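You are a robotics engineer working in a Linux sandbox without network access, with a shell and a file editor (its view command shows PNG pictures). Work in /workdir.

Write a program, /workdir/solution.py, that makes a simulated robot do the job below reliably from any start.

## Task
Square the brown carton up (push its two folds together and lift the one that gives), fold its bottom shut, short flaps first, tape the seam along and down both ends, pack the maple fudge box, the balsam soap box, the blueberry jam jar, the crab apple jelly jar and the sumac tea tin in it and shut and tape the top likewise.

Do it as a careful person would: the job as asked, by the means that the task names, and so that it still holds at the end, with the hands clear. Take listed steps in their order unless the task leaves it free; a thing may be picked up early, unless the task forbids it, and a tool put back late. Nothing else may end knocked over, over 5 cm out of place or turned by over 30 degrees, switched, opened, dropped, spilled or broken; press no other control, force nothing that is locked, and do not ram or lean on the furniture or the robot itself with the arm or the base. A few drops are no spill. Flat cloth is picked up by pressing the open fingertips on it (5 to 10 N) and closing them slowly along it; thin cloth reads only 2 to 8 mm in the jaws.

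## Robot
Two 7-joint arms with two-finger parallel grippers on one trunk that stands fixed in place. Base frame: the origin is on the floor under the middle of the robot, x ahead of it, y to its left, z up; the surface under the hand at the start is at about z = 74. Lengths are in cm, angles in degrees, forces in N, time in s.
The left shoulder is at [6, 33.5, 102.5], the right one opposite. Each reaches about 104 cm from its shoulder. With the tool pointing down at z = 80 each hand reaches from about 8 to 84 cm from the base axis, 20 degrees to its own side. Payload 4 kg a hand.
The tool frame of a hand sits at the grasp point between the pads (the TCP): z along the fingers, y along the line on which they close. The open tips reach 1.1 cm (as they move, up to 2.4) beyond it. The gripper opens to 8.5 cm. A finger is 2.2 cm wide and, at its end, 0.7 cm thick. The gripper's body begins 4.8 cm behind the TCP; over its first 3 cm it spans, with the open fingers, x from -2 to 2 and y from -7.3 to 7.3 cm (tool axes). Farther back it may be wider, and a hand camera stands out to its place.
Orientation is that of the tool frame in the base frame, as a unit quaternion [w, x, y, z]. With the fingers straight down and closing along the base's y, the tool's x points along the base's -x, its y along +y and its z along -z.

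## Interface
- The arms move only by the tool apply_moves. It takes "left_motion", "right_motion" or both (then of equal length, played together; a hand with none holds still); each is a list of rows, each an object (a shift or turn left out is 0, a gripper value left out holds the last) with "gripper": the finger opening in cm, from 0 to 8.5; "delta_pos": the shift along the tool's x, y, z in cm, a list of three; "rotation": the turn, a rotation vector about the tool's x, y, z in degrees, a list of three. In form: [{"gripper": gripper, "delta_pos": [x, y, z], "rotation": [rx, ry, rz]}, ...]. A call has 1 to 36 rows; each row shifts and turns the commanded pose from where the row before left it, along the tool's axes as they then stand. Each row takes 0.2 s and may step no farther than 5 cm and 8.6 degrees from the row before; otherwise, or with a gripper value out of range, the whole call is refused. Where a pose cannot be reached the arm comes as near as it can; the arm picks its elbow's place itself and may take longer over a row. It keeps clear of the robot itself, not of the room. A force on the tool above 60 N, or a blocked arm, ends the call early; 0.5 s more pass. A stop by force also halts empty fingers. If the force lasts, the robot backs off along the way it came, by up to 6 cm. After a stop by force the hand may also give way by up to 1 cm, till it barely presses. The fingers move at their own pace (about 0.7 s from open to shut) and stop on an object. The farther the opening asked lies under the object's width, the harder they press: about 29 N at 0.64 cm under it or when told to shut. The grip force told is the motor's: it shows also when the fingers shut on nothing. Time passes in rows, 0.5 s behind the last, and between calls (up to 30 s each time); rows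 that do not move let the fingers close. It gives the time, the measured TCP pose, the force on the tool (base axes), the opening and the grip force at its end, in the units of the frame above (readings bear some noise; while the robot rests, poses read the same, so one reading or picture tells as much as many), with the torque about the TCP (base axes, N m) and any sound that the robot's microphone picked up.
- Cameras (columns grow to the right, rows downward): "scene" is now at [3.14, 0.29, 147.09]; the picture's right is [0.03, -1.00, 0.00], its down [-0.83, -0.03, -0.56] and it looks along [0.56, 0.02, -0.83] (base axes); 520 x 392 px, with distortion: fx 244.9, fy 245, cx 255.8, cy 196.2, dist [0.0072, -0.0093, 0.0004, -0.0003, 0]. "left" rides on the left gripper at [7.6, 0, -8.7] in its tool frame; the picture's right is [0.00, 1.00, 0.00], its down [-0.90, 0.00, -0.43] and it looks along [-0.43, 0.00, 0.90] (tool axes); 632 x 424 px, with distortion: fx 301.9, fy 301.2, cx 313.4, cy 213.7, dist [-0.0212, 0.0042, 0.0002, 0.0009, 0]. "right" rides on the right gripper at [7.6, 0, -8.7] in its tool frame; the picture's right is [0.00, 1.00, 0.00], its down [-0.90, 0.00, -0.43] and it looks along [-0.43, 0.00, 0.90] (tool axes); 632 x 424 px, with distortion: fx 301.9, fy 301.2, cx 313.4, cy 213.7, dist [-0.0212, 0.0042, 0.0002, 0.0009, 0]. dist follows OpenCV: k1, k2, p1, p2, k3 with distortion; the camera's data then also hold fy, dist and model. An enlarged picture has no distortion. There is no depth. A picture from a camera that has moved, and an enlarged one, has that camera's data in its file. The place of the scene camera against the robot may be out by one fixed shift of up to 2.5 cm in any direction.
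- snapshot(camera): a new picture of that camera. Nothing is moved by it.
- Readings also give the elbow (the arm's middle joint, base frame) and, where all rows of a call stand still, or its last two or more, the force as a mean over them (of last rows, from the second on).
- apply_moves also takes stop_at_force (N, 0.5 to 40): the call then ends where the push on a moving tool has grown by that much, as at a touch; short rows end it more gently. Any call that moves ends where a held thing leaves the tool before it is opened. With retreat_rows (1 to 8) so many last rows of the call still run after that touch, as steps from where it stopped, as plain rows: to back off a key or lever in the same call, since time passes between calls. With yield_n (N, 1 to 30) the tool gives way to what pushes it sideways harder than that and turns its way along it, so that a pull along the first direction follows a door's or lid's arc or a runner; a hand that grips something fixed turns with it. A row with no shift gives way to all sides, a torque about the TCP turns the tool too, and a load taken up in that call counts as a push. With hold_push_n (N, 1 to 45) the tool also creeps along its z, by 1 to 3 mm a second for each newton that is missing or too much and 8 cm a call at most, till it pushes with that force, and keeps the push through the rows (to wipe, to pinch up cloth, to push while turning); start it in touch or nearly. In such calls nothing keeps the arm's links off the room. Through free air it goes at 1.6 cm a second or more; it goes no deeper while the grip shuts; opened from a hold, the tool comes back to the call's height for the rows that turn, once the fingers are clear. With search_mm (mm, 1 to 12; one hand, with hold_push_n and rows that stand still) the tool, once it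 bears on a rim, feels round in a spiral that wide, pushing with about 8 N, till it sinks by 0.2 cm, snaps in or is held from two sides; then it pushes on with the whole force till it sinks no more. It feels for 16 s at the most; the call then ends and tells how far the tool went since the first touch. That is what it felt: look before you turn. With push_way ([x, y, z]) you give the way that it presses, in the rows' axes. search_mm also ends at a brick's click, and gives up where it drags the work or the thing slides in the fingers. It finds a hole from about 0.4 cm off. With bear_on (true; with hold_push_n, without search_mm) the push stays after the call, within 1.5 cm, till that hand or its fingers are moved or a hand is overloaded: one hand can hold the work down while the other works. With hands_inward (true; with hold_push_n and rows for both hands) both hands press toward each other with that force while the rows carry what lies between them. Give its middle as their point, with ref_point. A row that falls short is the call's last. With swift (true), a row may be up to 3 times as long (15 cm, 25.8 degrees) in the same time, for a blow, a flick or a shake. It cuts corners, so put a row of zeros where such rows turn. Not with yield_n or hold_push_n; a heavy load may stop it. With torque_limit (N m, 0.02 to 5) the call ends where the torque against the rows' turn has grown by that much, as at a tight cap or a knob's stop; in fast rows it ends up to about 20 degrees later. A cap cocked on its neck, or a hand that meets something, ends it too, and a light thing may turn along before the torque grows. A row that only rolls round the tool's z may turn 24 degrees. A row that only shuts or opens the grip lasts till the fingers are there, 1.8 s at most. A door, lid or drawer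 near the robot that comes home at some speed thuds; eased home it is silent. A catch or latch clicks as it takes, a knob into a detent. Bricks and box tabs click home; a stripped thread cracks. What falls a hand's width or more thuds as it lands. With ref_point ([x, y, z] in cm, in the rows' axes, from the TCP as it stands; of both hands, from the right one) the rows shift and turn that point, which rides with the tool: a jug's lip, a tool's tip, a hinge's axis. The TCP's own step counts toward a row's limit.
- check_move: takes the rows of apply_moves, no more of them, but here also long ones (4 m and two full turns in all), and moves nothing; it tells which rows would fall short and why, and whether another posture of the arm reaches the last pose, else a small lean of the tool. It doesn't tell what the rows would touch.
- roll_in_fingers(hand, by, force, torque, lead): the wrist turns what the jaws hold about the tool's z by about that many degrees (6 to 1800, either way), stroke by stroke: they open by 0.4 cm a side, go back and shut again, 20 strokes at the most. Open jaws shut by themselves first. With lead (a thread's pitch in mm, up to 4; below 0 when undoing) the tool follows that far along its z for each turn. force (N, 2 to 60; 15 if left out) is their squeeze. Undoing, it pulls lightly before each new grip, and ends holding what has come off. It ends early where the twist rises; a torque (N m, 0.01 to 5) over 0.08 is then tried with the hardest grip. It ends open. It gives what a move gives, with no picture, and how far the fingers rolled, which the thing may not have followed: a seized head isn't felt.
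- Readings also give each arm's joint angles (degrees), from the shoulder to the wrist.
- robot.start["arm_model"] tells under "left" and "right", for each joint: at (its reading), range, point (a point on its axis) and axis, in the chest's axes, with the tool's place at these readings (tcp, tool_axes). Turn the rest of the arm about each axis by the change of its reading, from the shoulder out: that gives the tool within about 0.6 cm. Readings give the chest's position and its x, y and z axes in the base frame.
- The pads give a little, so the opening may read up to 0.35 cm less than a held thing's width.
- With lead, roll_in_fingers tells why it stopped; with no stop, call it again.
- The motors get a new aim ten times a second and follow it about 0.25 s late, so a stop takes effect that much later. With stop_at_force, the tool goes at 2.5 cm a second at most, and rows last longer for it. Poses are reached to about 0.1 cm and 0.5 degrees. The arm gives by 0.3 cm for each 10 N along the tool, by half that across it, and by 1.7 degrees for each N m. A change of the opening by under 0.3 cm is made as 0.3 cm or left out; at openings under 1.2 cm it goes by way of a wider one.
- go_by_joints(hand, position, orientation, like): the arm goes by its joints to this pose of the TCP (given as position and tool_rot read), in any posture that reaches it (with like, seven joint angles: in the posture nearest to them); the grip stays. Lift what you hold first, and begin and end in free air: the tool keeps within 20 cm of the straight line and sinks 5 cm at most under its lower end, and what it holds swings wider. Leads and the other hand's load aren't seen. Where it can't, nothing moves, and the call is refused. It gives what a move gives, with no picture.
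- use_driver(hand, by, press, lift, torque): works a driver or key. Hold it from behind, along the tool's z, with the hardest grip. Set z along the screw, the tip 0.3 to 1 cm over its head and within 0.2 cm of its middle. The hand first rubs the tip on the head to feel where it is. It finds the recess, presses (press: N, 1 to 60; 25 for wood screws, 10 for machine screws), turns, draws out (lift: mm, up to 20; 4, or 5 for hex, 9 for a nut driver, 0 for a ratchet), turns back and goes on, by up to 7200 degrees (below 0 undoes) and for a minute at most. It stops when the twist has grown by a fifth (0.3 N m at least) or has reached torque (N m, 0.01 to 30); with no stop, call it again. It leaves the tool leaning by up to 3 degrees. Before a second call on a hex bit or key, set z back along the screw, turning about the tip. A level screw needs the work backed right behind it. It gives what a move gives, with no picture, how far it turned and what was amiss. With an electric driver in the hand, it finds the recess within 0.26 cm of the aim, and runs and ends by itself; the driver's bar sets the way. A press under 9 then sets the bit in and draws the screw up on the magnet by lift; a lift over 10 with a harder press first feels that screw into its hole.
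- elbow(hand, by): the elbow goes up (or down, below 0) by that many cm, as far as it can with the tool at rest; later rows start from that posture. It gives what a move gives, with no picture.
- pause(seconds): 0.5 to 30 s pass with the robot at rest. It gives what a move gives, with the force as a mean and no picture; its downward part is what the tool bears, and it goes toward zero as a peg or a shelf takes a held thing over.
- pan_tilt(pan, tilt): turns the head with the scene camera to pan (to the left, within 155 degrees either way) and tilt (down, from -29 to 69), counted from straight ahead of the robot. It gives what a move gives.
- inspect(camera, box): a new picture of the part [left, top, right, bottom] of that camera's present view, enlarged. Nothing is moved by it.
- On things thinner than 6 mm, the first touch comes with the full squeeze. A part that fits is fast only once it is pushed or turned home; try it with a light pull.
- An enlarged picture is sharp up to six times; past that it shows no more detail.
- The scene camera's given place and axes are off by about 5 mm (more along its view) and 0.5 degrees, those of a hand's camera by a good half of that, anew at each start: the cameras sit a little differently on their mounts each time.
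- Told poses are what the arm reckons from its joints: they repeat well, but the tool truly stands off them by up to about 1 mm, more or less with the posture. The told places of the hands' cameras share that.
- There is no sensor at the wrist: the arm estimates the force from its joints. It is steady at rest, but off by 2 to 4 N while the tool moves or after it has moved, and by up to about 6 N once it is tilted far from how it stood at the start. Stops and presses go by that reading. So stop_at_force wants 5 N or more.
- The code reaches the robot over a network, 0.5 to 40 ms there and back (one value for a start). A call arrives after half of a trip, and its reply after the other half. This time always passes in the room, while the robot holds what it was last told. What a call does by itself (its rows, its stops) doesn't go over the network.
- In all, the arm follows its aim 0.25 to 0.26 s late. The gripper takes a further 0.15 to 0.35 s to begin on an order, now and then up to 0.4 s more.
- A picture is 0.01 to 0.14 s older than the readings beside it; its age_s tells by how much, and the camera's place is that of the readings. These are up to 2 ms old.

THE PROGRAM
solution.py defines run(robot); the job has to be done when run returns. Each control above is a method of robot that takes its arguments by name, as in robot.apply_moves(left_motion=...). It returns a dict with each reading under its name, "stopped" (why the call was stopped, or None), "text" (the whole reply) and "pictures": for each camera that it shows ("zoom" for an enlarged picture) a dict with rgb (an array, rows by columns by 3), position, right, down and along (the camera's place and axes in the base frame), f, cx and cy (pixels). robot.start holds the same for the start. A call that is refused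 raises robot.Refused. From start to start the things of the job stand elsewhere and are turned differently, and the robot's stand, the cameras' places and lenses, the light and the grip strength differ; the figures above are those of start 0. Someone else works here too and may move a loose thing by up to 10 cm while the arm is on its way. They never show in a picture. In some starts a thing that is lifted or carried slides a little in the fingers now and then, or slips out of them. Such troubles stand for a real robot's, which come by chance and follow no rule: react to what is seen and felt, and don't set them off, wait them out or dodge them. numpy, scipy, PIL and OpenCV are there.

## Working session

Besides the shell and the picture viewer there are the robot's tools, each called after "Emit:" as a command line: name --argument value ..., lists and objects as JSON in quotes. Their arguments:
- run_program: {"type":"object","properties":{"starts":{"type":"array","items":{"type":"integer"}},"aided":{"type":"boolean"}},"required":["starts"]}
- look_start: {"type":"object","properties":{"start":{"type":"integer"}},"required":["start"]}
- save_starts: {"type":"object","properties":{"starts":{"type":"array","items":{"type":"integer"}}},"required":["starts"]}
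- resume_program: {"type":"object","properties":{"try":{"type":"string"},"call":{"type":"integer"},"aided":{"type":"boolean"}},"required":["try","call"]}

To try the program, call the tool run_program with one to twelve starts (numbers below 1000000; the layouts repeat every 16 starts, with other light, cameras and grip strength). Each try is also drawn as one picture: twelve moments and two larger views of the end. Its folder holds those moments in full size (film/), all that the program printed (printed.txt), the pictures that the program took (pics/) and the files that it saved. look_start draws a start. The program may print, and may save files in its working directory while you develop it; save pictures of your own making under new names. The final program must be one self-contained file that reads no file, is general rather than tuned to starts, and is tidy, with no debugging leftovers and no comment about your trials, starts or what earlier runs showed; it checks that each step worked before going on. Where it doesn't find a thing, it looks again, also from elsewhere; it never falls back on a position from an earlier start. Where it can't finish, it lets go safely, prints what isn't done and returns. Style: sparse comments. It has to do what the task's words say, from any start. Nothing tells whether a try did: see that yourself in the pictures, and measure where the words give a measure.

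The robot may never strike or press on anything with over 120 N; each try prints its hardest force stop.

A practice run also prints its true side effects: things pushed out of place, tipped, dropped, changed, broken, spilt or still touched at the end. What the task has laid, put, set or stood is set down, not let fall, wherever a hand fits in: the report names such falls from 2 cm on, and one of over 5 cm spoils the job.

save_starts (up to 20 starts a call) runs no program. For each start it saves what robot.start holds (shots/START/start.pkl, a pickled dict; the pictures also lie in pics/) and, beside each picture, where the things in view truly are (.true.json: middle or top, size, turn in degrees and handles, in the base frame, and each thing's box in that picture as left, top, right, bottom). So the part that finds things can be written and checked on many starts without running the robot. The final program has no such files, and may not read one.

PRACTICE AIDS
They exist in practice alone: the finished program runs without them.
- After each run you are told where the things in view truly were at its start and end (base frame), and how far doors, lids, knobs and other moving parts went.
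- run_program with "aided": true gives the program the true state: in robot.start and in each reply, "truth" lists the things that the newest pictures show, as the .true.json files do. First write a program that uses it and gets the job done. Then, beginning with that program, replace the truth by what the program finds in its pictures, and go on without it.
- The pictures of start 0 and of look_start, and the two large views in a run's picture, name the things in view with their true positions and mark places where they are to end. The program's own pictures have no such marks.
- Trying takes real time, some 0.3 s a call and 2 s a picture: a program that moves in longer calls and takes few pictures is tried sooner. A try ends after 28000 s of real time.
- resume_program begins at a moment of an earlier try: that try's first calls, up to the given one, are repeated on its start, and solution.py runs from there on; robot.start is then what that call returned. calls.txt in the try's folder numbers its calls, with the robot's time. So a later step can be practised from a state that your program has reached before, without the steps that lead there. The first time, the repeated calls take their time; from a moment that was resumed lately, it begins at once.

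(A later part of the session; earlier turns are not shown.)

View /workdir/v/m.png

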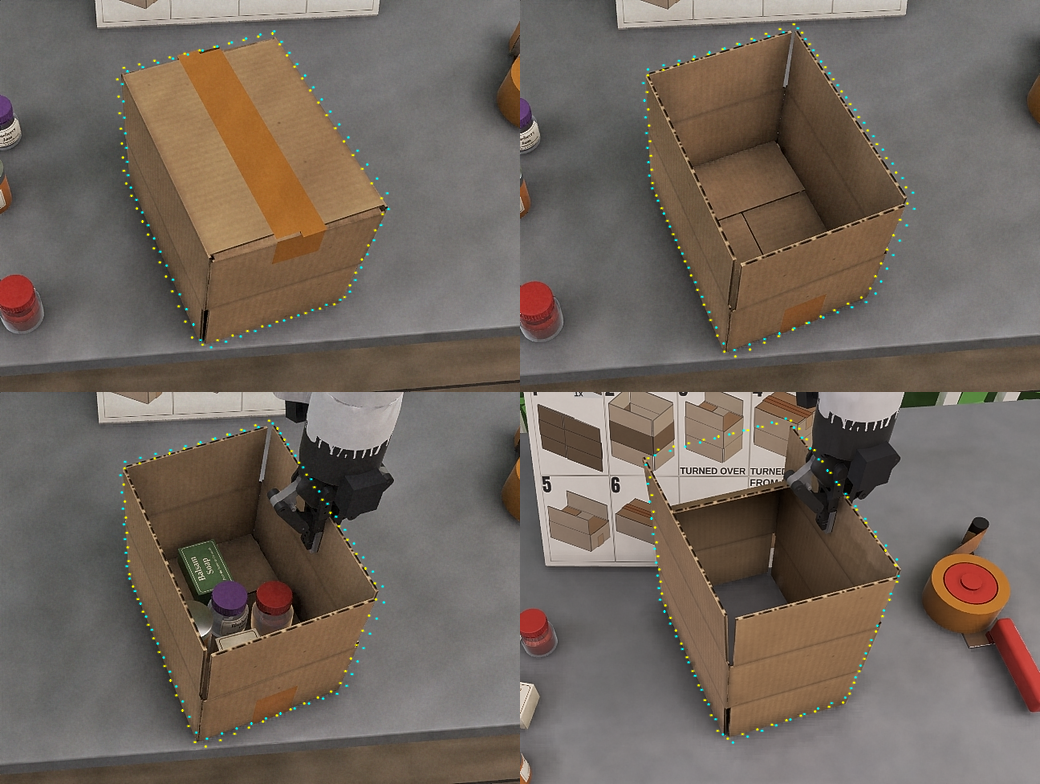

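```bash
cd /workdir && wc -l src/*.py && cat src/a_kin.py src/b_hands.py
```

```text
  209 src/a_kin.py
  255 src/b_hands.py
  358 src/c_eyes.py
   18 src/collect.py
  770 src/d_job.py
   66 src/dev_check.py
   82 src/dev_eyes.py
  107 src/dev_run.py
   58 src/dev_slip.py
 1923 total
"""Squares up a flat carton, shuts and tapes its bottom, packs five goods, shuts and tapes its top."""
import re

import cv2
import numpy as np
from scipy.optimize import least_squares
from scipy.spatial.transform import Rotation as Rot

A = np.array
X, Y, UP = np.eye(3)
HANDS = ('left', 'right')
SIDE = {'left': 1, 'right': -1}

TABLE = 74.0
# The carton: inside length and width, the height from flap hinge to flap hinge, the flaps and the card.
LONG, WIDE, TALL, FLAP, CARD = 24.0, 17.0, 10.2, 8.4, 0.33
HALF_LONG, HALF_WIDE = LONG / 2 + CARD, WIDE / 2 + CARD
ON_FLAPS, ON_BOTTOM = TABLE + FLAP + TALL + 0.1, TABLE + TALL + CARD / 2
# Length, width and height of the goods, in the order of packing.
GOODS = {'maple fudge box': (8.5, 5.0, 3.5), 'balsam soap box': (7.5, 4.8, 2.8), 'blueberry jam jar': (4.8, 4.8, 6.0),
         'crab apple jelly jar': (4.8, 4.8, 6.0), 'sumac tea tin': (5.1, 5.1, 6.2)}
# The tape gun, from the middle of its handle, x toward its nose and z up as it lies.
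GUN_LEVEL = TABLE + 2.8
GUN_GRASP, GUN_HUB, GUN_ROLLER = A([4.6, 0, 0]), A([12.29, 2.62, 2.4]), A([22.94, -3.38, 0])
# How far the tape goes down the end walls.
TAIL = 6.3


class Trouble(Exception):
    pass


class Miss(Trouble):
    """A trouble that has spoilt nothing, so that the step can be begun again."""


def sind(a):
    return np.sin(np.radians(a))


def cosd(a):
    return np.cos(np.radians(a))


def norm(v):
    return np.linalg.norm(v, axis=-1)


def unit(v):
    v = A(v, float)
    return v / norm(v)[..., None]


def wrap(a, period=360):
    return (a + period / 2) % period - period / 2


def rot(axis, deg):
    return Rot.from_rotvec(unit(axis) * np.radians(deg)).as_matrix()


def rotvec(R):
    return Rot.from_matrix(R).as_rotvec()


def frame(yaw):
    return A([cosd(yaw), sind(yaw), 0]), A([-sind(yaw), cosd(yaw), 0])


class Spot:
    """Where a thing stands: its middle c, its yaw, and its level axes s (ahead) and l (to the left)."""

    def __init__(self, c, yaw):
        self.c, self.yaw = A(c, float), float(yaw)
        self.s, self.l = frame(yaw)

    def at(self, s=0, l=0, z=0):
        return self.c + self.s * s + self.l * l + UP * z

    def local(self, p):
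        return (A(p) - self.c) @ rot(UP, self.yaw)

    def toward(self, other, t):
        return Spot(self.c + (other.c - self.c) * t, self.yaw + (other.yaw - self.yaw) * t)

    def near(self, other, cm, degrees):
        return norm((self.c - other.c)[:2]) < cm and abs(self.yaw - other.yaw) < degrees


def at_height(p, z):
    return A([p[0], p[1], z])


def tool(z, x):
    """Tool axes with the fingers along z and the camera's side toward x."""
    z = unit(z)
    x = unit(x - z * (x @ z))
    return np.column_stack([x, np.cross(z, x), z])


def leaning(toward, deg):
    """Fingers down, the wrist leaning to the side that the camera is on."""
    return tool(-UP * cosd(deg) - toward * sind(deg), toward)


def tip_reach(gap):
    return 2.38 - 1.25 * (gap / 8.5) ** 2.4


def touching(p, n, R, gap):
    """The pose in which the fingertips rest at p on a surface with the normal n."""
    return p + n * (1.1 * abs(R[:, 0] @ n) + (gap / 2 + 0.7) * abs(R[:, 1] @ n)) - R[:, 2] * tip_reach(gap), R


def shifted(pose, by):
    return pose[0] + by, pose[1]


def between(a, b, t):
    return a[0] + (b[0] - a[0]) * t, a[1] @ Rot.from_rotvec(rotvec(a[1].T @ b[1]) * t).as_matrix()


def steps(a, b, step, turn):
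    n = max(norm(b[0] - a[0]) / step, np.degrees(norm(rotvec(a[1].T @ b[1]))) / turn)
    return max(1, int(np.ceil(n - 1e-6)))


def densify(poses, step=6, turn=14):
    out = [poses[0]]
    for a, b in zip(poses, poses[1:]):
        n = steps(a, b, step, turn)
        out += [between(a, b, (k + 1) / n) for k in range(n)]
    return out


class Arm:
    """Kinematics of one arm in the base frame, for many postures (rows of q, in radians) at once."""

    def __init__(self, start, hand):
        model = start['arm_model'][hand]
        chest, axes = A(start['chest position']), A(start['chest axes']).T
        self.side = SIDE[hand]
        self.at = np.radians(model['at'])
        self.low, self.high = np.radians(model['range']).T
        self.point = A(model['point']) @ axes.T + chest
        self.axis = unit(model['axis']) @ axes.T
        self.tcp = axes @ model['tcp'] + chest
        self.axes = axes @ A(model['tool_axes']).T
        self.cross = [np.cross(np.eye(3), a) for a in self.axis]

    def forward(self, q):
        R, t = np.tile(np.eye(3), (len(q), 1, 1)), np.zeros((len(q), 3))
        points, axes = np.empty((2, len(q), 7, 3))
        for i, angle in enumerate((q - self.at).T[:, :, None, None]):
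            points[:, i], axes[:, i] = R @ self.point[i] + t, R @ self.axis[i]
            K = self.cross[i]
            R = R @ (np.eye(3) + np.sin(angle) * K + (1 - np.cos(angle)) * (K @ K))
            t = points[:, i] - R @ self.point[i]
        return R @ self.tcp + t, R @ self.axes, points, axes

    def solve(self, pose, q, rounds):
        for _ in range(rounds):
            p, R, points, axes = self.forward(q)
            miss = np.hstack([(pose[0] - p) / 30, rotvec(pose[1] @ R.transpose(0, 2, 1))])
            size = norm(miss)
            if size.max() < 4e-3:
                break
            J = np.concatenate([np.cross(axes, p[:, None] - points) / 30, axes], axis=2)
            miss *= np.minimum(1, 0.5 / (size + 1e-9))[:, None]
            gain = np.linalg.solve(J.transpose(0, 2, 1) @ J + 2e-3 * np.eye(6), miss[..., None])
            q = np.clip(q + (J @ gain)[..., 0], self.low, self.high)
        return q, size < 1e-2

    def strain(self, q):
        """Grows near the joints' ends, the table, the robot's middle and a stretched wrist."""
        _, _, points, _ = self.forward(q)
        room = np.degrees(np.minimum(q - self.low, self.high - q))
        elbow, wrist = points[:, 3], points[:, 5]
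        cost = 4 * np.sum(np.maximum(0, 1 - room / [25, 25, 25, 15, 25, 20, 25]) ** 2, axis=1)
        cost += 6 * np.maximum(0, 1 - room.min(axis=1) / 5)
        cost += (np.maximum(0, 112 - elbow[:, 2]) / 12) ** 2
        cost += (np.maximum(0, 34 - self.side * elbow[:, 1]) / 14) ** 2
        cost += (np.maximum(0, 22 - norm(wrist[:, :2])) / 5) ** 2
        cost += np.maximum(0, 1 - np.abs(np.degrees(q[:, 5])) / 20) ** 2 * 2
        return cost + 0.05 * (q[:, 2] ** 2 + q[:, 4] ** 2) + 0.5 * (q[:, 1] < 0)

    def follow(self, poses, q):
        """The worst strain on the way through the poses, for each first posture."""
        worst = np.zeros(len(q))
        live = np.arange(len(q))
        for pose in densify(poses):
            q, ok = self.solve(pose, q, 6)
            worst[live[~ok]] = np.inf
            q, live = q[ok], live[ok]
            if not len(q):
                break
            worst[live] = np.maximum(worst[live], self.strain(q))
        return worst

    def postures(self, pose):
        seeds = [[q1, 40, q3, 80, q5, q6, 0] for q1 in (-70, -35, 0, 35, 70) for q3 in (-70, -35, 0, 35, 70)
                 for q5, q6 in ((0, 70), (80, 60), (-80, 60), (0, -50), (80, -60), (-80, -60))]
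        q = np.radians(seeds)
        _, R, _, axes = self.forward(q)
        spin = np.arctan2(np.sum(np.cross(R[..., 0], pose[1][:, 0]) * axes[:, 6], axis=1), R[..., 0] @ pose[1][:, 0])
        q[:, 6] = np.clip(spin, self.low[6], self.high[6])
        q, ok = self.solve(pose, q, 30)
        q = q[ok]
        return q[np.unique(np.round(q / 0.3), axis=0, return_index=True)[1]]


# Balls round a hand: x, y, z in tool axes and the radius.
HAND_BALLS = A([[0, 0, 0.5, 2], [0, 4, -0.3, 1.9], [0, -4, -0.3, 1.9], [0, 4.6, -5, 2.9], [0, -4.6, -5, 2.9],
                [0, 0, -11, 4.2], [8.2, 0, -9.8, 2.6], [4.5, 2, -15, 3.6], [4.5, -2, -15, 3.6],
                [-4.4, 0, -10, 2.3], [0, 0, -19, 4.5], [0, 0, -25, 4.7]])
BALL_RADII = np.r_[HAND_BALLS[:, 3], 5, 4.7, 4.7, 4.7, 6, 5, 5]
POSTS = (((6, 33.5), 107, 6), ((6, -33.5), 107, 6), ((0, 0), 150, 5))


class Hands:
    """Moves the hands through poses (position, axes) in the base frame, round the blocks that stand in the room."""

    def __init__(self, robot):
        self.robot = robot
        self.now = robot.start
        self.arm = {h: Arm(robot.start, h) for h in HANDS}
        self.aim = {h: self.pose(h) for h in HANDS}
        self.blocks = {}
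        self.heard = ''
        self.random = np.random.default_rng(0)

    def pose(self, hand):
        w, x, y, z = self.now[hand + '_tool_rot']
        return A(self.now[hand + '_position']), Rot.from_quat([x, y, z, w]).as_matrix()

    def force(self, hand):
        return A(self.now[hand + '_force'])

    def torque(self, hand):
        return A(self.now[hand + '_torque'])

    def gap(self, hand):
        return self.now[hand + '_finger_gap']

    def holds(self, hand):
        return self.now[hand + '_grip_force'] > 4 and self.gap(hand) > 0.15

    def joints(self, hand):
        return np.radians(self.now[hand + '_joint angles'])

    def take(self, reply):
        self.now = reply
        self.heard += str(reply.get('heard') or '')

    def settle(self, *hands):
        self.aim.update({h: self.pose(h) for h in hands})

    def move(self, step=3.5, turn=8.0, grip=None, rest=0, laden=False, **options):
        """left and right are a pose or equally long lists of poses. False if the move was cut short."""
        paths = {h: options.pop(h) for h in HANDS if h in options}
        paths = {h: [p] if isinstance(p, tuple) else list(p) for h, p in paths.items()}
        grip = grip or {}
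        dense = {h: [self.aim[h]] for h in HANDS if h in paths or h in grip}
        for i in range(max(map(len, paths.values()), default=0)):
            legs = {h: (dense[h][-1], paths[h][i] if h in paths else dense[h][-1]) for h in dense}
            n = max(steps(a, b, step, turn) for a, b in legs.values())
            for h, (a, b) in legs.items():
                dense[h] += [between(a, b, (k + 1) / n) for k in range(n)]
        todo = {h: poses[1:] + poses[-1:] * rest for h, poses in dense.items()}
        first = next(iter(todo))
        false_alarms = 0
        while todo[first]:
            rows = {}
            for h in todo:
                poses = [self.aim[h]] + todo[h][:36]
                rows[h + '_motion'] = [{'delta_pos': (a[1].T @ (b[0] - a[0])).tolist(),
                                        'rotation': np.degrees(rotvec(a[1].T @ b[1])).tolist()}
                                       for a, b in zip(poses, poses[1:])]
                if h in grip:
                    rows[h + '_motion'][0]['gripper'] = float(grip[h])
            self.take(self.robot.apply_moves(**rows, **options))
            stopped = self.now['stopped']
            if not stopped and not any('out of reach' in key for key in self.now):
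                self.aim.update({h: todo[h][:36][-1] for h in todo})
                todo = {h: todo[h][36:] for h in todo}
                continue
            self.settle(*(HANDS if stopped else todo))
            false_alarms += 1
            if laden or 'left the tool' not in (stopped or '') or false_alarms > 4:
                return False
            # Letting go of what a hand only pressed on counts as losing it: carry on from the row reached.
            row = int(re.search(r'row (\d+)', stopped + ' row 1').group(1)) - 1
            todo = {h: todo[h][min(row, len(todo[h]) - 1):] for h in todo}
            n = max(steps(self.aim[h], todo[h][0], step, turn) for h in todo)
            todo = {h: [between(self.aim[h], todo[h][0], k / n) for k in range(1, n)] + todo[h] for h in todo}
        return True

    def go(self, **how):
        if not self.move(**how):
            raise Trouble('a move was cut short: %s' % (self.now['stopped'] or 'out of reach'))

    def grip(self, **gaps):
        self.move(grip=gaps, rest=1)

    def bear(self, hand, newtons):
        """Presses straight down and keeps pressing. Gives the height of the TCP."""
        way = self.aim[hand][1].T @ -UP
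        self.move(**{hand: self.aim[hand]}, rest=5, hold_push_n=newtons, bear_on=True, push_way=way.tolist())
        self.settle(hand)
        return self.pose(hand)[0][2]

    def lift_off(self, hand, by=2.5):
        self.go(**{hand: shifted(self.pose(hand), UP * by)}, step=0.8)
        self.settle(hand)

    def feel_down(self, hand, way):
        """Follows the way down until what the hand holds rests on something; a touch has to repeat to count."""
        touched = np.inf
        while True:
            rest = [pose for pose in way[:-1] if pose[0][2] < self.aim[hand][0][2] - 0.1] + way[-1:]
            through = self.move(**{hand: rest}, step=1.2, stop_at_force=7, laden=True)
            height = self.pose(hand)[0][2] - way[-1][0][2]
            if through or not self.holds(hand) or not 1.3 < height < touched - 0.8:
                return height
            touched = height

    def back_off(self, *hands):
        self.settle(*hands)
        for hand in hands:
            if self.gap(hand) < 1:
                self.grip(**{hand: 2.5})
            p, R = self.aim[hand]
            if p[2] < 102:
                back = p - R[:, 2] * 2
                self.move(**{hand: [(back, R), (at_height(back, min(104, p[2] + 12)), R)]}, step=2)
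        self.park(*hands)

    def balls(self, hand, q):
        p, R, points, _ = self.arm[hand].forward(q)
        shoulder, elbow, wrist = points[:, 1], points[:, 3], points[:, 5]
        links = [wrist + (elbow - wrist) * t for t in (0, 0.25, 0.5, 0.75, 1)]
        links += [elbow + (shoulder - elbow) * t for t in (0.25, 0.5)]
        hand_balls = p[:, None] + HAND_BALLS[:, :3] @ R.transpose(0, 2, 1)
        return np.concatenate([hand_balls, np.stack(links, axis=1)], axis=1)

    def from_blocks(self, p, only=None):
        gaps = [np.full(np.shape(p)[:-1], 99.0)]
        for centre, axes, half in (block for name, block in self.blocks.items() if only in (None, name)):
            out = np.abs((p - centre) @ axes) - half
            gaps.append(norm(np.maximum(out, 0)) + np.minimum(out.max(axis=-1), 0))
        return np.min(gaps, axis=0)

    def clearance(self, hand, q):
        balls = self.balls(hand, q)
        gaps = [balls[..., 2] - TABLE - 6.5, self.from_blocks(balls)]
        for foot, top, radius in POSTS:
            gap = np.hypot(norm(balls[..., :2] - foot), np.maximum(balls[..., 2] - top, 0)) - radius
            gap[:, -2:] = 99
            gaps.append(gap)
        other = HANDS[1 - HANDS.index(hand)]
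        others = self.balls(other, self.joints(other)[None])[0]
        gaps.append((norm(balls[:, :, None] - others) - BALL_RADII).min(axis=-1))
        return (np.min(gaps, axis=0) - BALL_RADII).min(axis=-1)

    def rate(self, hand, poses):
        """The postures at the first pose from which all the poses can be reached, and their costs, best first."""
        arm, now = self.arm[hand], self.joints(hand)[None]
        near, ok = arm.solve(poses[0], now, 30)
        q = np.vstack([near[ok], arm.postures(poses[0])])
        if not len(q):
            return q, np.empty(0)
        cost = arm.follow(poses, q) + 0.06 * np.abs(q - now).sum(axis=1)
        order = np.argsort(cost)[:np.isfinite(cost).sum()]
        return q[order], cost[order]

    def cost(self, hand, poses):
        return min(self.rate(hand, poses)[1], default=np.inf)

    def route(self, hand, goal, direct):
        """Postures to go through by the joints, or None."""
        arm, start = self.arm[hand], self.joints(hand)
        at_start, at_goal = self.clearance(hand, A([start, goal]))
        t = np.linspace(0, 1, 25)

        def free(a, b, at_a, at_b):
            a, b = np.broadcast_arrays(np.atleast_2d(a), np.atleast_2d(b))
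            q = a[:, None] + (b - a)[:, None] * t[:, None]
            wanted = np.minimum(3, np.minimum(at_a - 0.4 + 6 * t, at_b - 0.4 + 6 * (1 - t)))
            return (self.clearance(hand, q.reshape(-1, 7)).reshape(len(q), -1) >= wanted).all(axis=1)

        if direct and free(start, goal, at_start, at_goal)[0]:
            return [goal]
        for spread in (0.15, 0.3, 0.5, 0.8):
            vias = start + (goal - start) * self.random.uniform(0, 1, (120, 1))
            vias = np.clip(vias + self.random.normal(0, spread, vias.shape), arm.low + 0.1, arm.high - 0.1)
            vias = vias[self.clearance(hand, vias) > 4]
            if len(vias):
                vias = vias[free(start, vias, at_start, 9)]
            if len(vias):
                vias = vias[free(vias, goal, 9, at_goal)]
            if len(vias):
                return [vias[np.argmin(norm(vias - start) + norm(vias - goal))], goal]
        return None

    def swing(self, hand, q, pose=None):
        p, R = pose or (part[0] for part in self.arm[hand].forward(q[None])[:2])
        x, y, z, w = Rot.from_matrix(R).as_quat().tolist()
        self.take(self.robot.go_by_joints(hand=hand, position=p.tolist(), orientation=[w, x, y, z],
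                                          like=np.degrees(q).tolist()))
        self.settle(hand)
        if self.now['stopped']:
            raise Trouble('the %s arm met something on its way' % hand)

    def straight(self, hand, poses, strain):
        """A clear way in straight lines to the first pose that strains the arm little more, or None."""
        arm, start, goal = self.arm[hand], self.aim[hand], poses[0]
        for level in (0, 100, 106):
            vias = [(at_height(p, max(level, p[2])), R) for p, R in (between(start, goal, t) for t in (0.15, 0.85))]
            way = densify([start] + vias * (level > 0) + [goal], 4.5, 8.4)
            q = [self.joints(hand)[None]]
            for pose in way[1:]:
                step, ok = arm.solve(pose, q[-1], 6)
                if not ok[0]:
                    break
                q.append(step)
            else:
                q = np.vstack(q)
                room, row = self.clearance(hand, q), np.arange(len(q))
                wanted = np.minimum(3, np.minimum(room[0] + row / 2, room[-1] + row[::-1] / 2) - 0.7)
                if (room >= wanted).all() and arm.strain(q[1:]).max() < max(3, arm.strain(q[:1])[0]) \
                        and arm.follow(poses, q[-1:])[0] < strain + 0.5:
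                    return way[1:]
        return None

    def travel(self, hand, poses, gap=None):
        """Takes an empty hand to the first pose, in a posture from which it can go on through the others."""
        if gap is not None and abs(gap - self.gap(hand)) > 0.3:
            self.grip(**{hand: gap})
        goals, costs = self.rate(hand, poses)
        way = len(goals) and self.straight(hand, poses, costs[0])
        if way and self.move(**{hand: way}, step=4.6, turn=8.5):
            return
        if way and self.now['stopped']:
            raise Trouble('the %s arm met something on its way' % hand)
        for attempt, goal in enumerate(np.repeat(goals[:4], 2, axis=0)):
            route = self.route(hand, goal, direct=attempt % 2 == 0)
            try:
                for i, b in enumerate(route or []):
                    a = self.joints(hand)
                    n = max(1, int(np.ceil(np.max(np.abs(b - a) / np.radians([50] * 4 + [70, 60, 200])))))
                    for k in range(1, n + 1):
                        self.swing(hand, a + (b - a) * k / n, poses[0] if (i, k) == (len(route) - 1, n) else None)
            except self.robot.Refused:
                continue
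            if route:
                return
        raise Trouble('the %s hand finds no way to its work' % hand)

    def park(self, *hands):
        for hand in hands:
            p = A([34, SIDE[hand] * 45, 103.0])
            if norm(self.pose(hand)[0] - p) > 2:
                x = self.aim[hand][1][:, 0]
                self.travel(hand, [(p, leaning(unit(at_height(x, 0) - 0.3 * X), 0))])
```

```bash
cd /workdir && cat src/c_eyes.py
```

```text
def prism(outline, low, high):
    return A([[x, y, z] for x, y in outline for z in (low, high)])


def oblong(half_s, half_l, s=0.0):
    return [(s + a * half_s, b * half_l) for a in (-1, 1) for b in (-1, 1)]


def circle(radius, centre=(0, 0)):
    return [(centre[0] + radius * cosd(a), centre[1] + radius * sind(a)) for a in range(0, 360, 12)]


def over(value, level, width):
    return np.clip((value - level) / width + 0.5, 0, 1)


# A shape is its tint, the corners of its convex parts of that tint, and further outlines that show as edges.
def good_shape(name, on_card=False):
    length, width, height = GOODS[name]
    tint = ('cream', 'green', 'purple', 'red', 'other')[list(GOODS).index(name)]
    if 'jar' in name:
        return tint, [prism(circle(2.1), height - 1.3, height)], []
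    if 'tin' in name and on_card:
        return 'grey', [prism(circle(width / 2), height - 1, height)], []
    base = circle(width / 2) if length == width else oblong(length / 2, width / 2)
    body, top = prism(base, 0, height), prism(base, height, height)
    return (tint, [top], [body]) if tint == 'cream' else (tint, [body], [top])


def carton_shape(half_s, half_l, low, high, shear):
    return 'card', [prism([(s + l * sind(shear), l) for s, l in oblong(half_s - 0.08, half_l)], low, high)], []


FLAT_SHAPE = 'card', [A([[s, l, z] for s in (-13.5, 13.5) for l, z in (
    (20.2, 0), (20.2, 0.75), (3.5, 1.4), (-3.5, 0), (-20.2, 0.65), (-20.2, 1.4))])], []
GUN_SHAPE = 'red', [prism(oblong(6.35, 1.05), -1.2, 1.2), prism(circle(3.55, GUN_HUB), 2.4, 2.4)], []
LEAFLET_SHAPE = 'other', [A([[s, l, z] for l in (-21, 21) for s, z in ((0, 0), (19.3, 26.5))])], []


class View:
    """A picture with its camera; colours are taken relative to the grey of the table."""

    def __init__(self, picture, shift=0.0, turn=0.0):
        self.position = rot(UP, turn) @ picture['position'] + shift
        self.axes = rot(UP, turn) @ np.column_stack([picture['right'], picture['down'], picture['along']])
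        self.focal = A([picture['f'], picture.get('fy', picture['f'])])
        self.centre = A([picture['cx'], picture['cy']])
        self.dist = picture.get('dist', np.zeros(5))
        logs = np.log(cv2.GaussianBlur(picture['rgb'].astype(np.float32), (0, 0), 0.8) + 8)
        self.size = A(logs.shape[1::-1])
        table = self.project(A([[[x, y, TABLE] for x in range(35, 67)] for y in range(-75, 37)]))
        pixels = self.sample(logs, table)[self.shows(table)]
        grey = pixels[(np.ptp(pixels, axis=1) < 0.32) & (np.abs(pixels.mean(axis=1) - 4.85) < 0.7)]
        self.tone = logs - (np.median(grey, axis=0) if len(grey) > 50 else np.float32(5))
        r, g, b = self.tone.transpose(2, 0, 1)
        bright, warm, green = (r + g + b) / 3, r - b, g - (r + b) / 2
        lit = over(logs.max(axis=2), 3.9, 0.3)
        self.tints = {'card': lit * over(warm, 0.3, 0.3) * over(green, -0.15, 0.1),
                      'red': lit * over(-green, 0.1, 0.12) * over(warm, 0.17, 0.14) * over(r - g - 2.5 * (g - b), 0, 0.2),
                      'purple': lit * over(-green, 0.14, 0.16) * over(-warm - 0.3 * green, -0.05, 0.1),
                      'green': lit * over(green, 0.08, 0.1) * over(g - r, 0.02, 0.06),
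                      'cream': over(bright + warm, 0.22, 0.2) * over(-np.hypot(warm, 2 * green), -0.4, 0.1),
                      'grey': over(-warm, -0.25, 0.2) * over(bright, -0.8, 0.3),
                      'other': np.maximum(over(np.hypot(warm, 2 * green), 0.14, 0.14), over(bright, 0.17, 0.15)),
                      'table': (np.hypot(warm, 2 * green) < 0.12) * over(-np.abs(bright), -0.3, 0.1)}

    def project(self, p):
        d = (p - self.position) @ self.axes
        x, y = np.moveaxis(d[..., :2] / np.maximum(d[..., 2:], 1), -1, 0)
        k1, k2, p1, p2, _ = self.dist
        rr = np.minimum(x * x + y * y, 3)
        k = 1 + rr * (k1 + rr * k2)
        bent = x * k + 2 * p1 * x * y + p2 * (rr + 2 * x * x), y * k + 2 * p2 * x * y + p1 * (rr + 2 * y * y)
        return (np.stack(bent, axis=-1) * self.focal + self.centre).astype(np.float32)

    def shows(self, pixels):
        return np.all((pixels > 2) & (pixels < self.size - 3), axis=-1)

    def sample(self, image, pixels):
        return cv2.remap(image, pixels.astype(np.float32), None, cv2.INTER_LINEAR, borderMode=cv2.BORDER_REPLICATE)

    def outline(self, corners, spot, count):
        """Points on the outline of a convex part as seen from here, and its outward normals in the picture."""
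        pixels = self.project(spot.c + corners @ rot(UP, spot.yaw).T)
        ring = cv2.convexHull(pixels, returnPoints=False)[:, 0]
        sides = pixels[np.roll(ring, -1)] - pixels[ring]
        ends = np.r_[0, np.cumsum(norm(sides))]
        marks = (np.arange(count) + 0.5) / count * ends[-1]
        side = np.searchsorted(ends, marks) - 1
        part = (marks - ends[side]) / norm(sides)[side]
        points = corners[ring[side]] + (corners[np.roll(ring, -1)[side]] - corners[ring[side]]) * part[:, None]
        return points, unit(sides[side])[:, ::-1] * [1, -1]

    def match(self, shape, spot, shifts, turn, blur):
        """How well the shape's outline parts its tint from the rest, for the spot turned and shifted; up to 1."""
        tint, parts, edges = shape
        spot = Spot(spot.c, spot.yaw + turn)
        apart = max(1.6, blur * self.focal[0] / norm(spot.c - self.position))
        score = 0
        for i, corners in enumerate(parts + edges):
            points, normals = self.outline(corners, spot, 120 if tint == 'card' else 48)
            pixels = self.project(spot.c + points @ rot(UP, spot.yaw).T + shifts[:, None])
            inner, outer = pixels - normals * apart, pixels + normals * apart
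            step = norm(self.sample(self.tone, inner) - self.sample(self.tone, outer))
            step = step / (step + 0.25)
            if i < len(parts):
                inner, outer = self.sample(self.tints[tint], inner), self.sample(self.tints[tint], outer)
                step = 0.7 * (inner - outer) + 0.5 * step * np.maximum(inner, 0.3)
            score = score + (step * self.shows(pixels)).mean(axis=-1) * (1 if i < len(parts) else 0.5)
        return score / (len(parts) + 0.5 * len(edges))


def fit(views, shape, seeds, reach, swing, allowed=None, depth=0.0):
    """The spot within reach and swing of a seed where the shape matches best, and its score.

    With depth, the shape may also move that far along the line of sight.
    """
    size = max(np.ptp(np.vstack(shape[1]), axis=0)[:2]) / 2
    first = min(max(1.0, size / 8), max(reach, 0.5) / 2)

    def search(spot, step, n, turns, deep):
        ray = unit(spot.c - views[0].position)
        grid = np.arange(-n, n + 1) * step
        shifts = A([[x, y, 0] for x in grid for y in grid])[:, None] + np.outer(np.unique([-deep, 0, deep]), ray)
        shifts = shifts.reshape(-1, 3)
        scores = A([sum(view.match(shape, spot, shifts, turn, 0.75 * step) for view in views) for turn in turns])
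        if allowed:
            scores = scores - 9 * ~allowed(spot.c + shifts)
        i, k = np.unravel_index(np.argmax(scores), scores.shape)
        return scores[i, k], Spot(spot.c + shifts[k], spot.yaw + turns[i])

    turn = min(swing, np.degrees(1.2 * first / size))
    turns = np.arange(-np.ceil(swing / turn), np.ceil(swing / turn) + 1) * turn if swing else [0]
    coarse = sorted((search(seed, first, int(np.ceil(reach / first)), turns, 0) for seed in seeds), key=lambda f: -f[0])
    fine = []
    for _, spot in coarse[:5]:
        for scale in 0.65 ** np.arange(1, 10):
            turns = np.unique(np.arange(-2, 3) * turn * scale)
            score, spot = search(spot, first * scale, 2, turns, depth * scale)
        fine.append((spot, score))
    return max(fine, key=lambda f: f[1])


def tiles(xs, ys, z=TABLE, yaw=0):
    return [Spot([x, y, z], yaw) for x in xs for y in ys]


def border(views, inward, nearest, farthest, span):
    """The table's border that faces against the yaw inward, as a spot on it whose s points onto the table."""
    depths = np.arange(nearest - 3, farthest + 3, 0.5)
    found = []
    for turn in range(-6, 7):
        line = Spot([0, 0, TABLE], inward + turn)
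        grid = line.c + depths[:, None, None] * line.s + np.arange(*span)[:, None] * line.l
        table = np.max([view.sample(view.tints['table'].astype(np.float32), pixels) * view.shows(pixels)
                        for view in views for pixels in [view.project(grid)]], axis=0).mean(axis=1)
        rise = np.convolve(table, [1, 2, 2, 2, 0, -2, -2, -2, -1], 'valid')
        found.append((rise.max(), Spot(line.at(depths[rise.argmax() + 4]), line.yaw)))
    return max(found, key=lambda f: f[0])[1]


class Eyes:
    """Finds things by their shapes. What it cannot find, it gives as None."""

    def __init__(self, robot, hands):
        self.robot, self.hands = robot, hands
        self.shift = {camera: np.zeros(3) for camera in HANDS + ('scene',)}
        self.turn, self.pan = 0.0, None

    def face(self, pan):
        if pan != self.pan:
            self.pan = pan
            self.robot.pan_tilt(pan=pan, tilt=57)
            self.wide()

    def seek(self, look, what):
        """Looks again with the head turned where the first look fails."""
        for pan in (-5, 12, -22):
            self.face(pan)
            found = look()
            if found:
                break
        self.face(-5)
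        if not found:
            raise Trouble(what + ' is not to be seen')
        return found

    def from_hand(self, hand):
        return View(self.robot.snapshot(camera=hand)['pictures'][hand], self.hands.pose(hand)[1] @ self.shift[hand])

    def wide(self):
        self.picture = self.robot.snapshot(camera='scene')['pictures']['scene']
        return View(self.picture, self.shift['scene'], self.turn)

    def close_up(self, spot, half_s, half_l, top):
        view = View(self.picture, self.shift['scene'], self.turn)
        corners = at_height(spot.c, 0) + prism(oblong(half_s, half_l), TABLE, top) @ rot(UP, spot.yaw).T
        pixels = view.project(corners)
        low = np.clip(pixels.min(axis=0), 0, view.size - 60)
        high = np.clip(pixels.max(axis=0), low + 60, view.size)
        reply = self.robot.inspect(camera='scene', box=[int(v) for v in (*low, *high)])
        return View(reply['pictures']['zoom'], self.shift['scene'], self.turn)

    @staticmethod
    def sure(found, least=0.35):
        return found[0] if found[1] > least else None

    def flat_from_above(self, depth=0.0):
        spot, _ = fit([self.wide()], FLAT_SHAPE, tiles(range(30, 71, 12), range(-40, 9, 12)), 6, 35)
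        return self.sure(fit([self.close_up(spot, 18, 25, TABLE)], FLAT_SHAPE, [spot], 1.5, 2, depth=depth))

    def measure_hand_camera(self, hand, flat):
        """Rolling the hand by half a turn reverses what its camera is off by. Gives the carton's true place."""
        hands = self.hands
        side = flat.l * SIDE[hand]
        options = []
        for lean in (5, 20, 35):
            z = -UP * cosd(lean) - side * sind(lean)
            for way in (1, -1):
                for end in (1, -1):
                    R = tool(z, end * flat.s)
                    poses = [(flat.c + S @ [3, 0, -29], S) for a in range(0, 181, 20) for S in [R @ rot(UP, way * a)]]
                    room = min((hands.from_blocks(p + HAND_BALLS[:, :3] @ R.T) - HAND_BALLS[:, 3]).min() for p, R in poses)
                    options.append((hands.cost(hand, poses) + lean / 20 + max(0, 3 - room), poses))
        poses = min(options, key=lambda option: option[0])[1]
        hands.travel(hand, poses, gap=8.5)
        self.shift[hand] = np.zeros(3)
        rows, seen = [], []
        for i in range(2):
            if i:
                hands.go(**{hand: poses[1:]}, turn=8.5)
            seen.append(self.sure(fit([self.from_hand(hand)], FLAT_SHAPE, [flat], 4, 4, depth=0.8), 0.3))
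            rows.append(np.column_stack([X, Y, -hands.pose(hand)[1]]))
        hands.park(hand)
        if None in seen:
            return None
        x, y, *shift = np.linalg.lstsq(np.vstack(rows), np.hstack([s.c - UP * TABLE for s in seen]), rcond=None)[0]
        self.shift[hand] = A(shift)
        return Spot([x, y, TABLE], (seen[0].yaw + seen[1].yaw) / 2)

    def measure_cameras(self):
        """All the cameras sit a little off their told places. The flat carton shows by how much."""
        self.shift['scene'], self.turn = np.zeros(3), 0.0
        before = self.flat_from_above(2.2)
        if not before:
            return None
        left, right = (self.measure_hand_camera(h, Spot(at_height(before.c, TABLE), before.yaw)) for h in HANDS)
        after = self.flat_from_above(2.2)
        if not (left and right and after and after.near(before, 0.5, 1) and left.near(right, 0.7, 2)):
            return None
        flat, seen = left.toward(right, 0.5), before.toward(after, 0.5)
        self.turn = flat.yaw - seen.yaw
        self.shift['scene'] = flat.c - rot(UP, self.turn) @ seen.c
        return flat

    def leaflet(self):
        return self.sure(fit([self.wide()], LEAFLET_SHAPE, tiles(range(58, 95, 12), range(-40, 21, 12)), 6, 25), 0.3)

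    def borders(self, things):
        views = [self.wide(), self.from_hand('left')]
        x, y = A([spot.c[:2] for spot in things]).T
        return border(views, 0, 10, x.min(), (-40, 35)), border(views, -90, -75, -y.max(), (20, 70))

    def goods(self, names):
        """What the head does not see, the left hand looks for from above."""
        found = dict.fromkeys(names)
        for place in (None, (40, 25), (55, 5), (35, 0)):
            missing = sorted((name for name in names if not found[name]), key=lambda name: 'tin' in name)
            if missing and place:
                self.hands.travel('left', [(A([*place, 106.0]), leaning(-X, 0))], gap=8.5)
            if missing:
                view = self.from_hand('left') if place else self.close_up(Spot([46, 15, TABLE], 0), 32, 32, TABLE + 6)
            for name in missing:
                found[name] = self.find_good(view, name, tiles(range(20, 78, 10), range(-12, 50, 10)), 5, found)
        if not all(found.values()):
            raise Trouble('the %s is not to be seen' % next(name for name in names if not found[name]))
        return found

    def find_good(self, view, name, seeds, reach, others):
        def allowed(p):
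            gaps = [norm((p - spot.c)[:, :2]) - 4.5 for other, spot in others.items() if spot and other != name]
            return np.min(gaps + [self.hands.from_blocks(p)], axis=0) > 0

        return self.sure(fit([view], good_shape(name), seeds, reach, 90 * ('box' in name), allowed), 0.54)

    def good(self, name, goods):
        prior = goods[name]
        seeds = [Spot(prior.at(s, l), prior.yaw) for s in (-8, 0, 8) for l in (-8, 0, 8)]
        found = self.find_good(self.from_hand('left'), name, seeds, 4, goods)
        return found and Spot(found.c, prior.yaw + wrap(found.yaw - prior.yaw, 180))

    def between_fingers(self, name, prior):
        return self.sure(fit([self.from_hand('left')], good_shape(name), [prior], 4, 10 * ('box' in name)), 0.5)

    def in_carton(self, name, box):
        def allowed(p):
            return np.all(np.abs(box.local(p)[:, :2]) < [LONG / 2 - 1.5, WIDE / 2 - 1.5], axis=1)

        seeds = [Spot(at_height(box.at(s, l), TABLE + 0.5), box.yaw) for s in (-7, 0, 7) for l in (-3.5, 3.5)]
        view = self.from_hand('left')
        return self.sure(fit([view], good_shape(name, True), seeds, 3.5, 90 * ('box' in name), allowed), 0.45)

    def flat(self, prior):
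        views = [self.from_hand(hand) for hand in HANDS]
        return self.sure(fit(views, FLAT_SHAPE, [prior], 3, 5), 0.6)

    def gun_from_above(self):
        seeds = tiles(range(24, 65, 10), range(-80, -34, 10), GUN_LEVEL)
        return self.sure(fit([self.wide(), self.from_hand('right')], GUN_SHAPE, seeds, 5, 50), 0.6)

    def gun(self, prior):
        return self.sure(fit([self.from_hand('right')], GUN_SHAPE, [prior], 4, 12), 0.55)

    def carton(self, prior, half_s, half_l, top):
        low, high = TABLE - prior.c[2], top - prior.c[2]
        shapes = [carton_shape(half_s, half_l, low, high, shear) for shear in range(-6, 7, 2)]
        spot, _ = fit([self.close_up(prior, half_s + 13, half_l + 13, top)], shapes[3], [prior], 12, 35)
        view = self.close_up(spot, half_s + 4, half_l + 4, top)
        return self.sure(max((fit([view], shape, [spot], 1.5, 3) for shape in shapes), key=lambda f: f[1]), 0.4)

    def gun_in_hand(self):
        """The hub's shift in the gun's axes and its turn about the closing line, from the dark ring round it."""
        view, (p, R) = self.from_hand('right'), self.hands.pose('right')
        axes = R @ leaning(X, 0).T
        view.position, view.axes = (view.position - p) @ axes + GUN_GRASP - GUN_HUB, axes.T @ view.axes
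        ring = A([[cosd(a), sind(a), 0] for a in range(0, 360, 4)])

        def pixels(slip, points):
            return view.project(slip[:3] + points @ rot(Y, slip[3]).T)

        def red_inside(slip):
            inner, outer = (pixels(slip, ring[None] * radius) for radius in (3.35, 3.85))
            red = view.tints['red']
            return np.mean((view.sample(red, inner) - view.sample(red, outer)) * view.shows(outer))

        slip = max((A([x, 0, z, turn]) for x in np.arange(-1.5, 3.5, 0.25) for z in np.arange(-3.5, 2, 0.25)
                    for turn in (-10, 5, 20)), key=red_inside)
        dark = cv2.morphologyEx(view.tone.max(axis=2), cv2.MORPH_BLACKHAT, np.ones((19, 19), np.uint8))
        for span in (0.5, 0.3, 0.15):
            across = pixels(slip, ring[:, None] * np.linspace(3.6 - span, 3.6 + span, 61)[:, None])
            depth = view.sample(dark, across) * view.shows(across).all(axis=1)[:, None]
            seen = depth.max(axis=1) > 0.3
            if seen.sum() < 20:
                return None
            weight = np.maximum(depth - 0.6 * depth.max(axis=1, keepdims=True), 0)[seen, :, None]
            marks, points = (across[seen] * weight).sum(axis=1) / weight.sum(axis=1), ring[seen] * 3.6
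            normals = unit(pixels(slip, points @ rot(UP, 1)) - pixels(slip, points))[:, ::-1] * [1, -1]

            def misses(slip):
                return np.r_[((pixels(slip, points) - marks) * normals).sum(axis=1), slip[1]]

            def slopes(slip):
                return A([(misses(slip + d) - misses(slip)) / d.max() for d in np.diag([0.02, 0.02, 0.02, 0.3])]).T

            slip = least_squares(misses, slip, slopes, loss='soft_l1', x_scale=[1, 1, 1, 10]).x
        return slip * [1, 0, 1, 1] if np.median(np.abs(misses(slip))) < 1 else None
```

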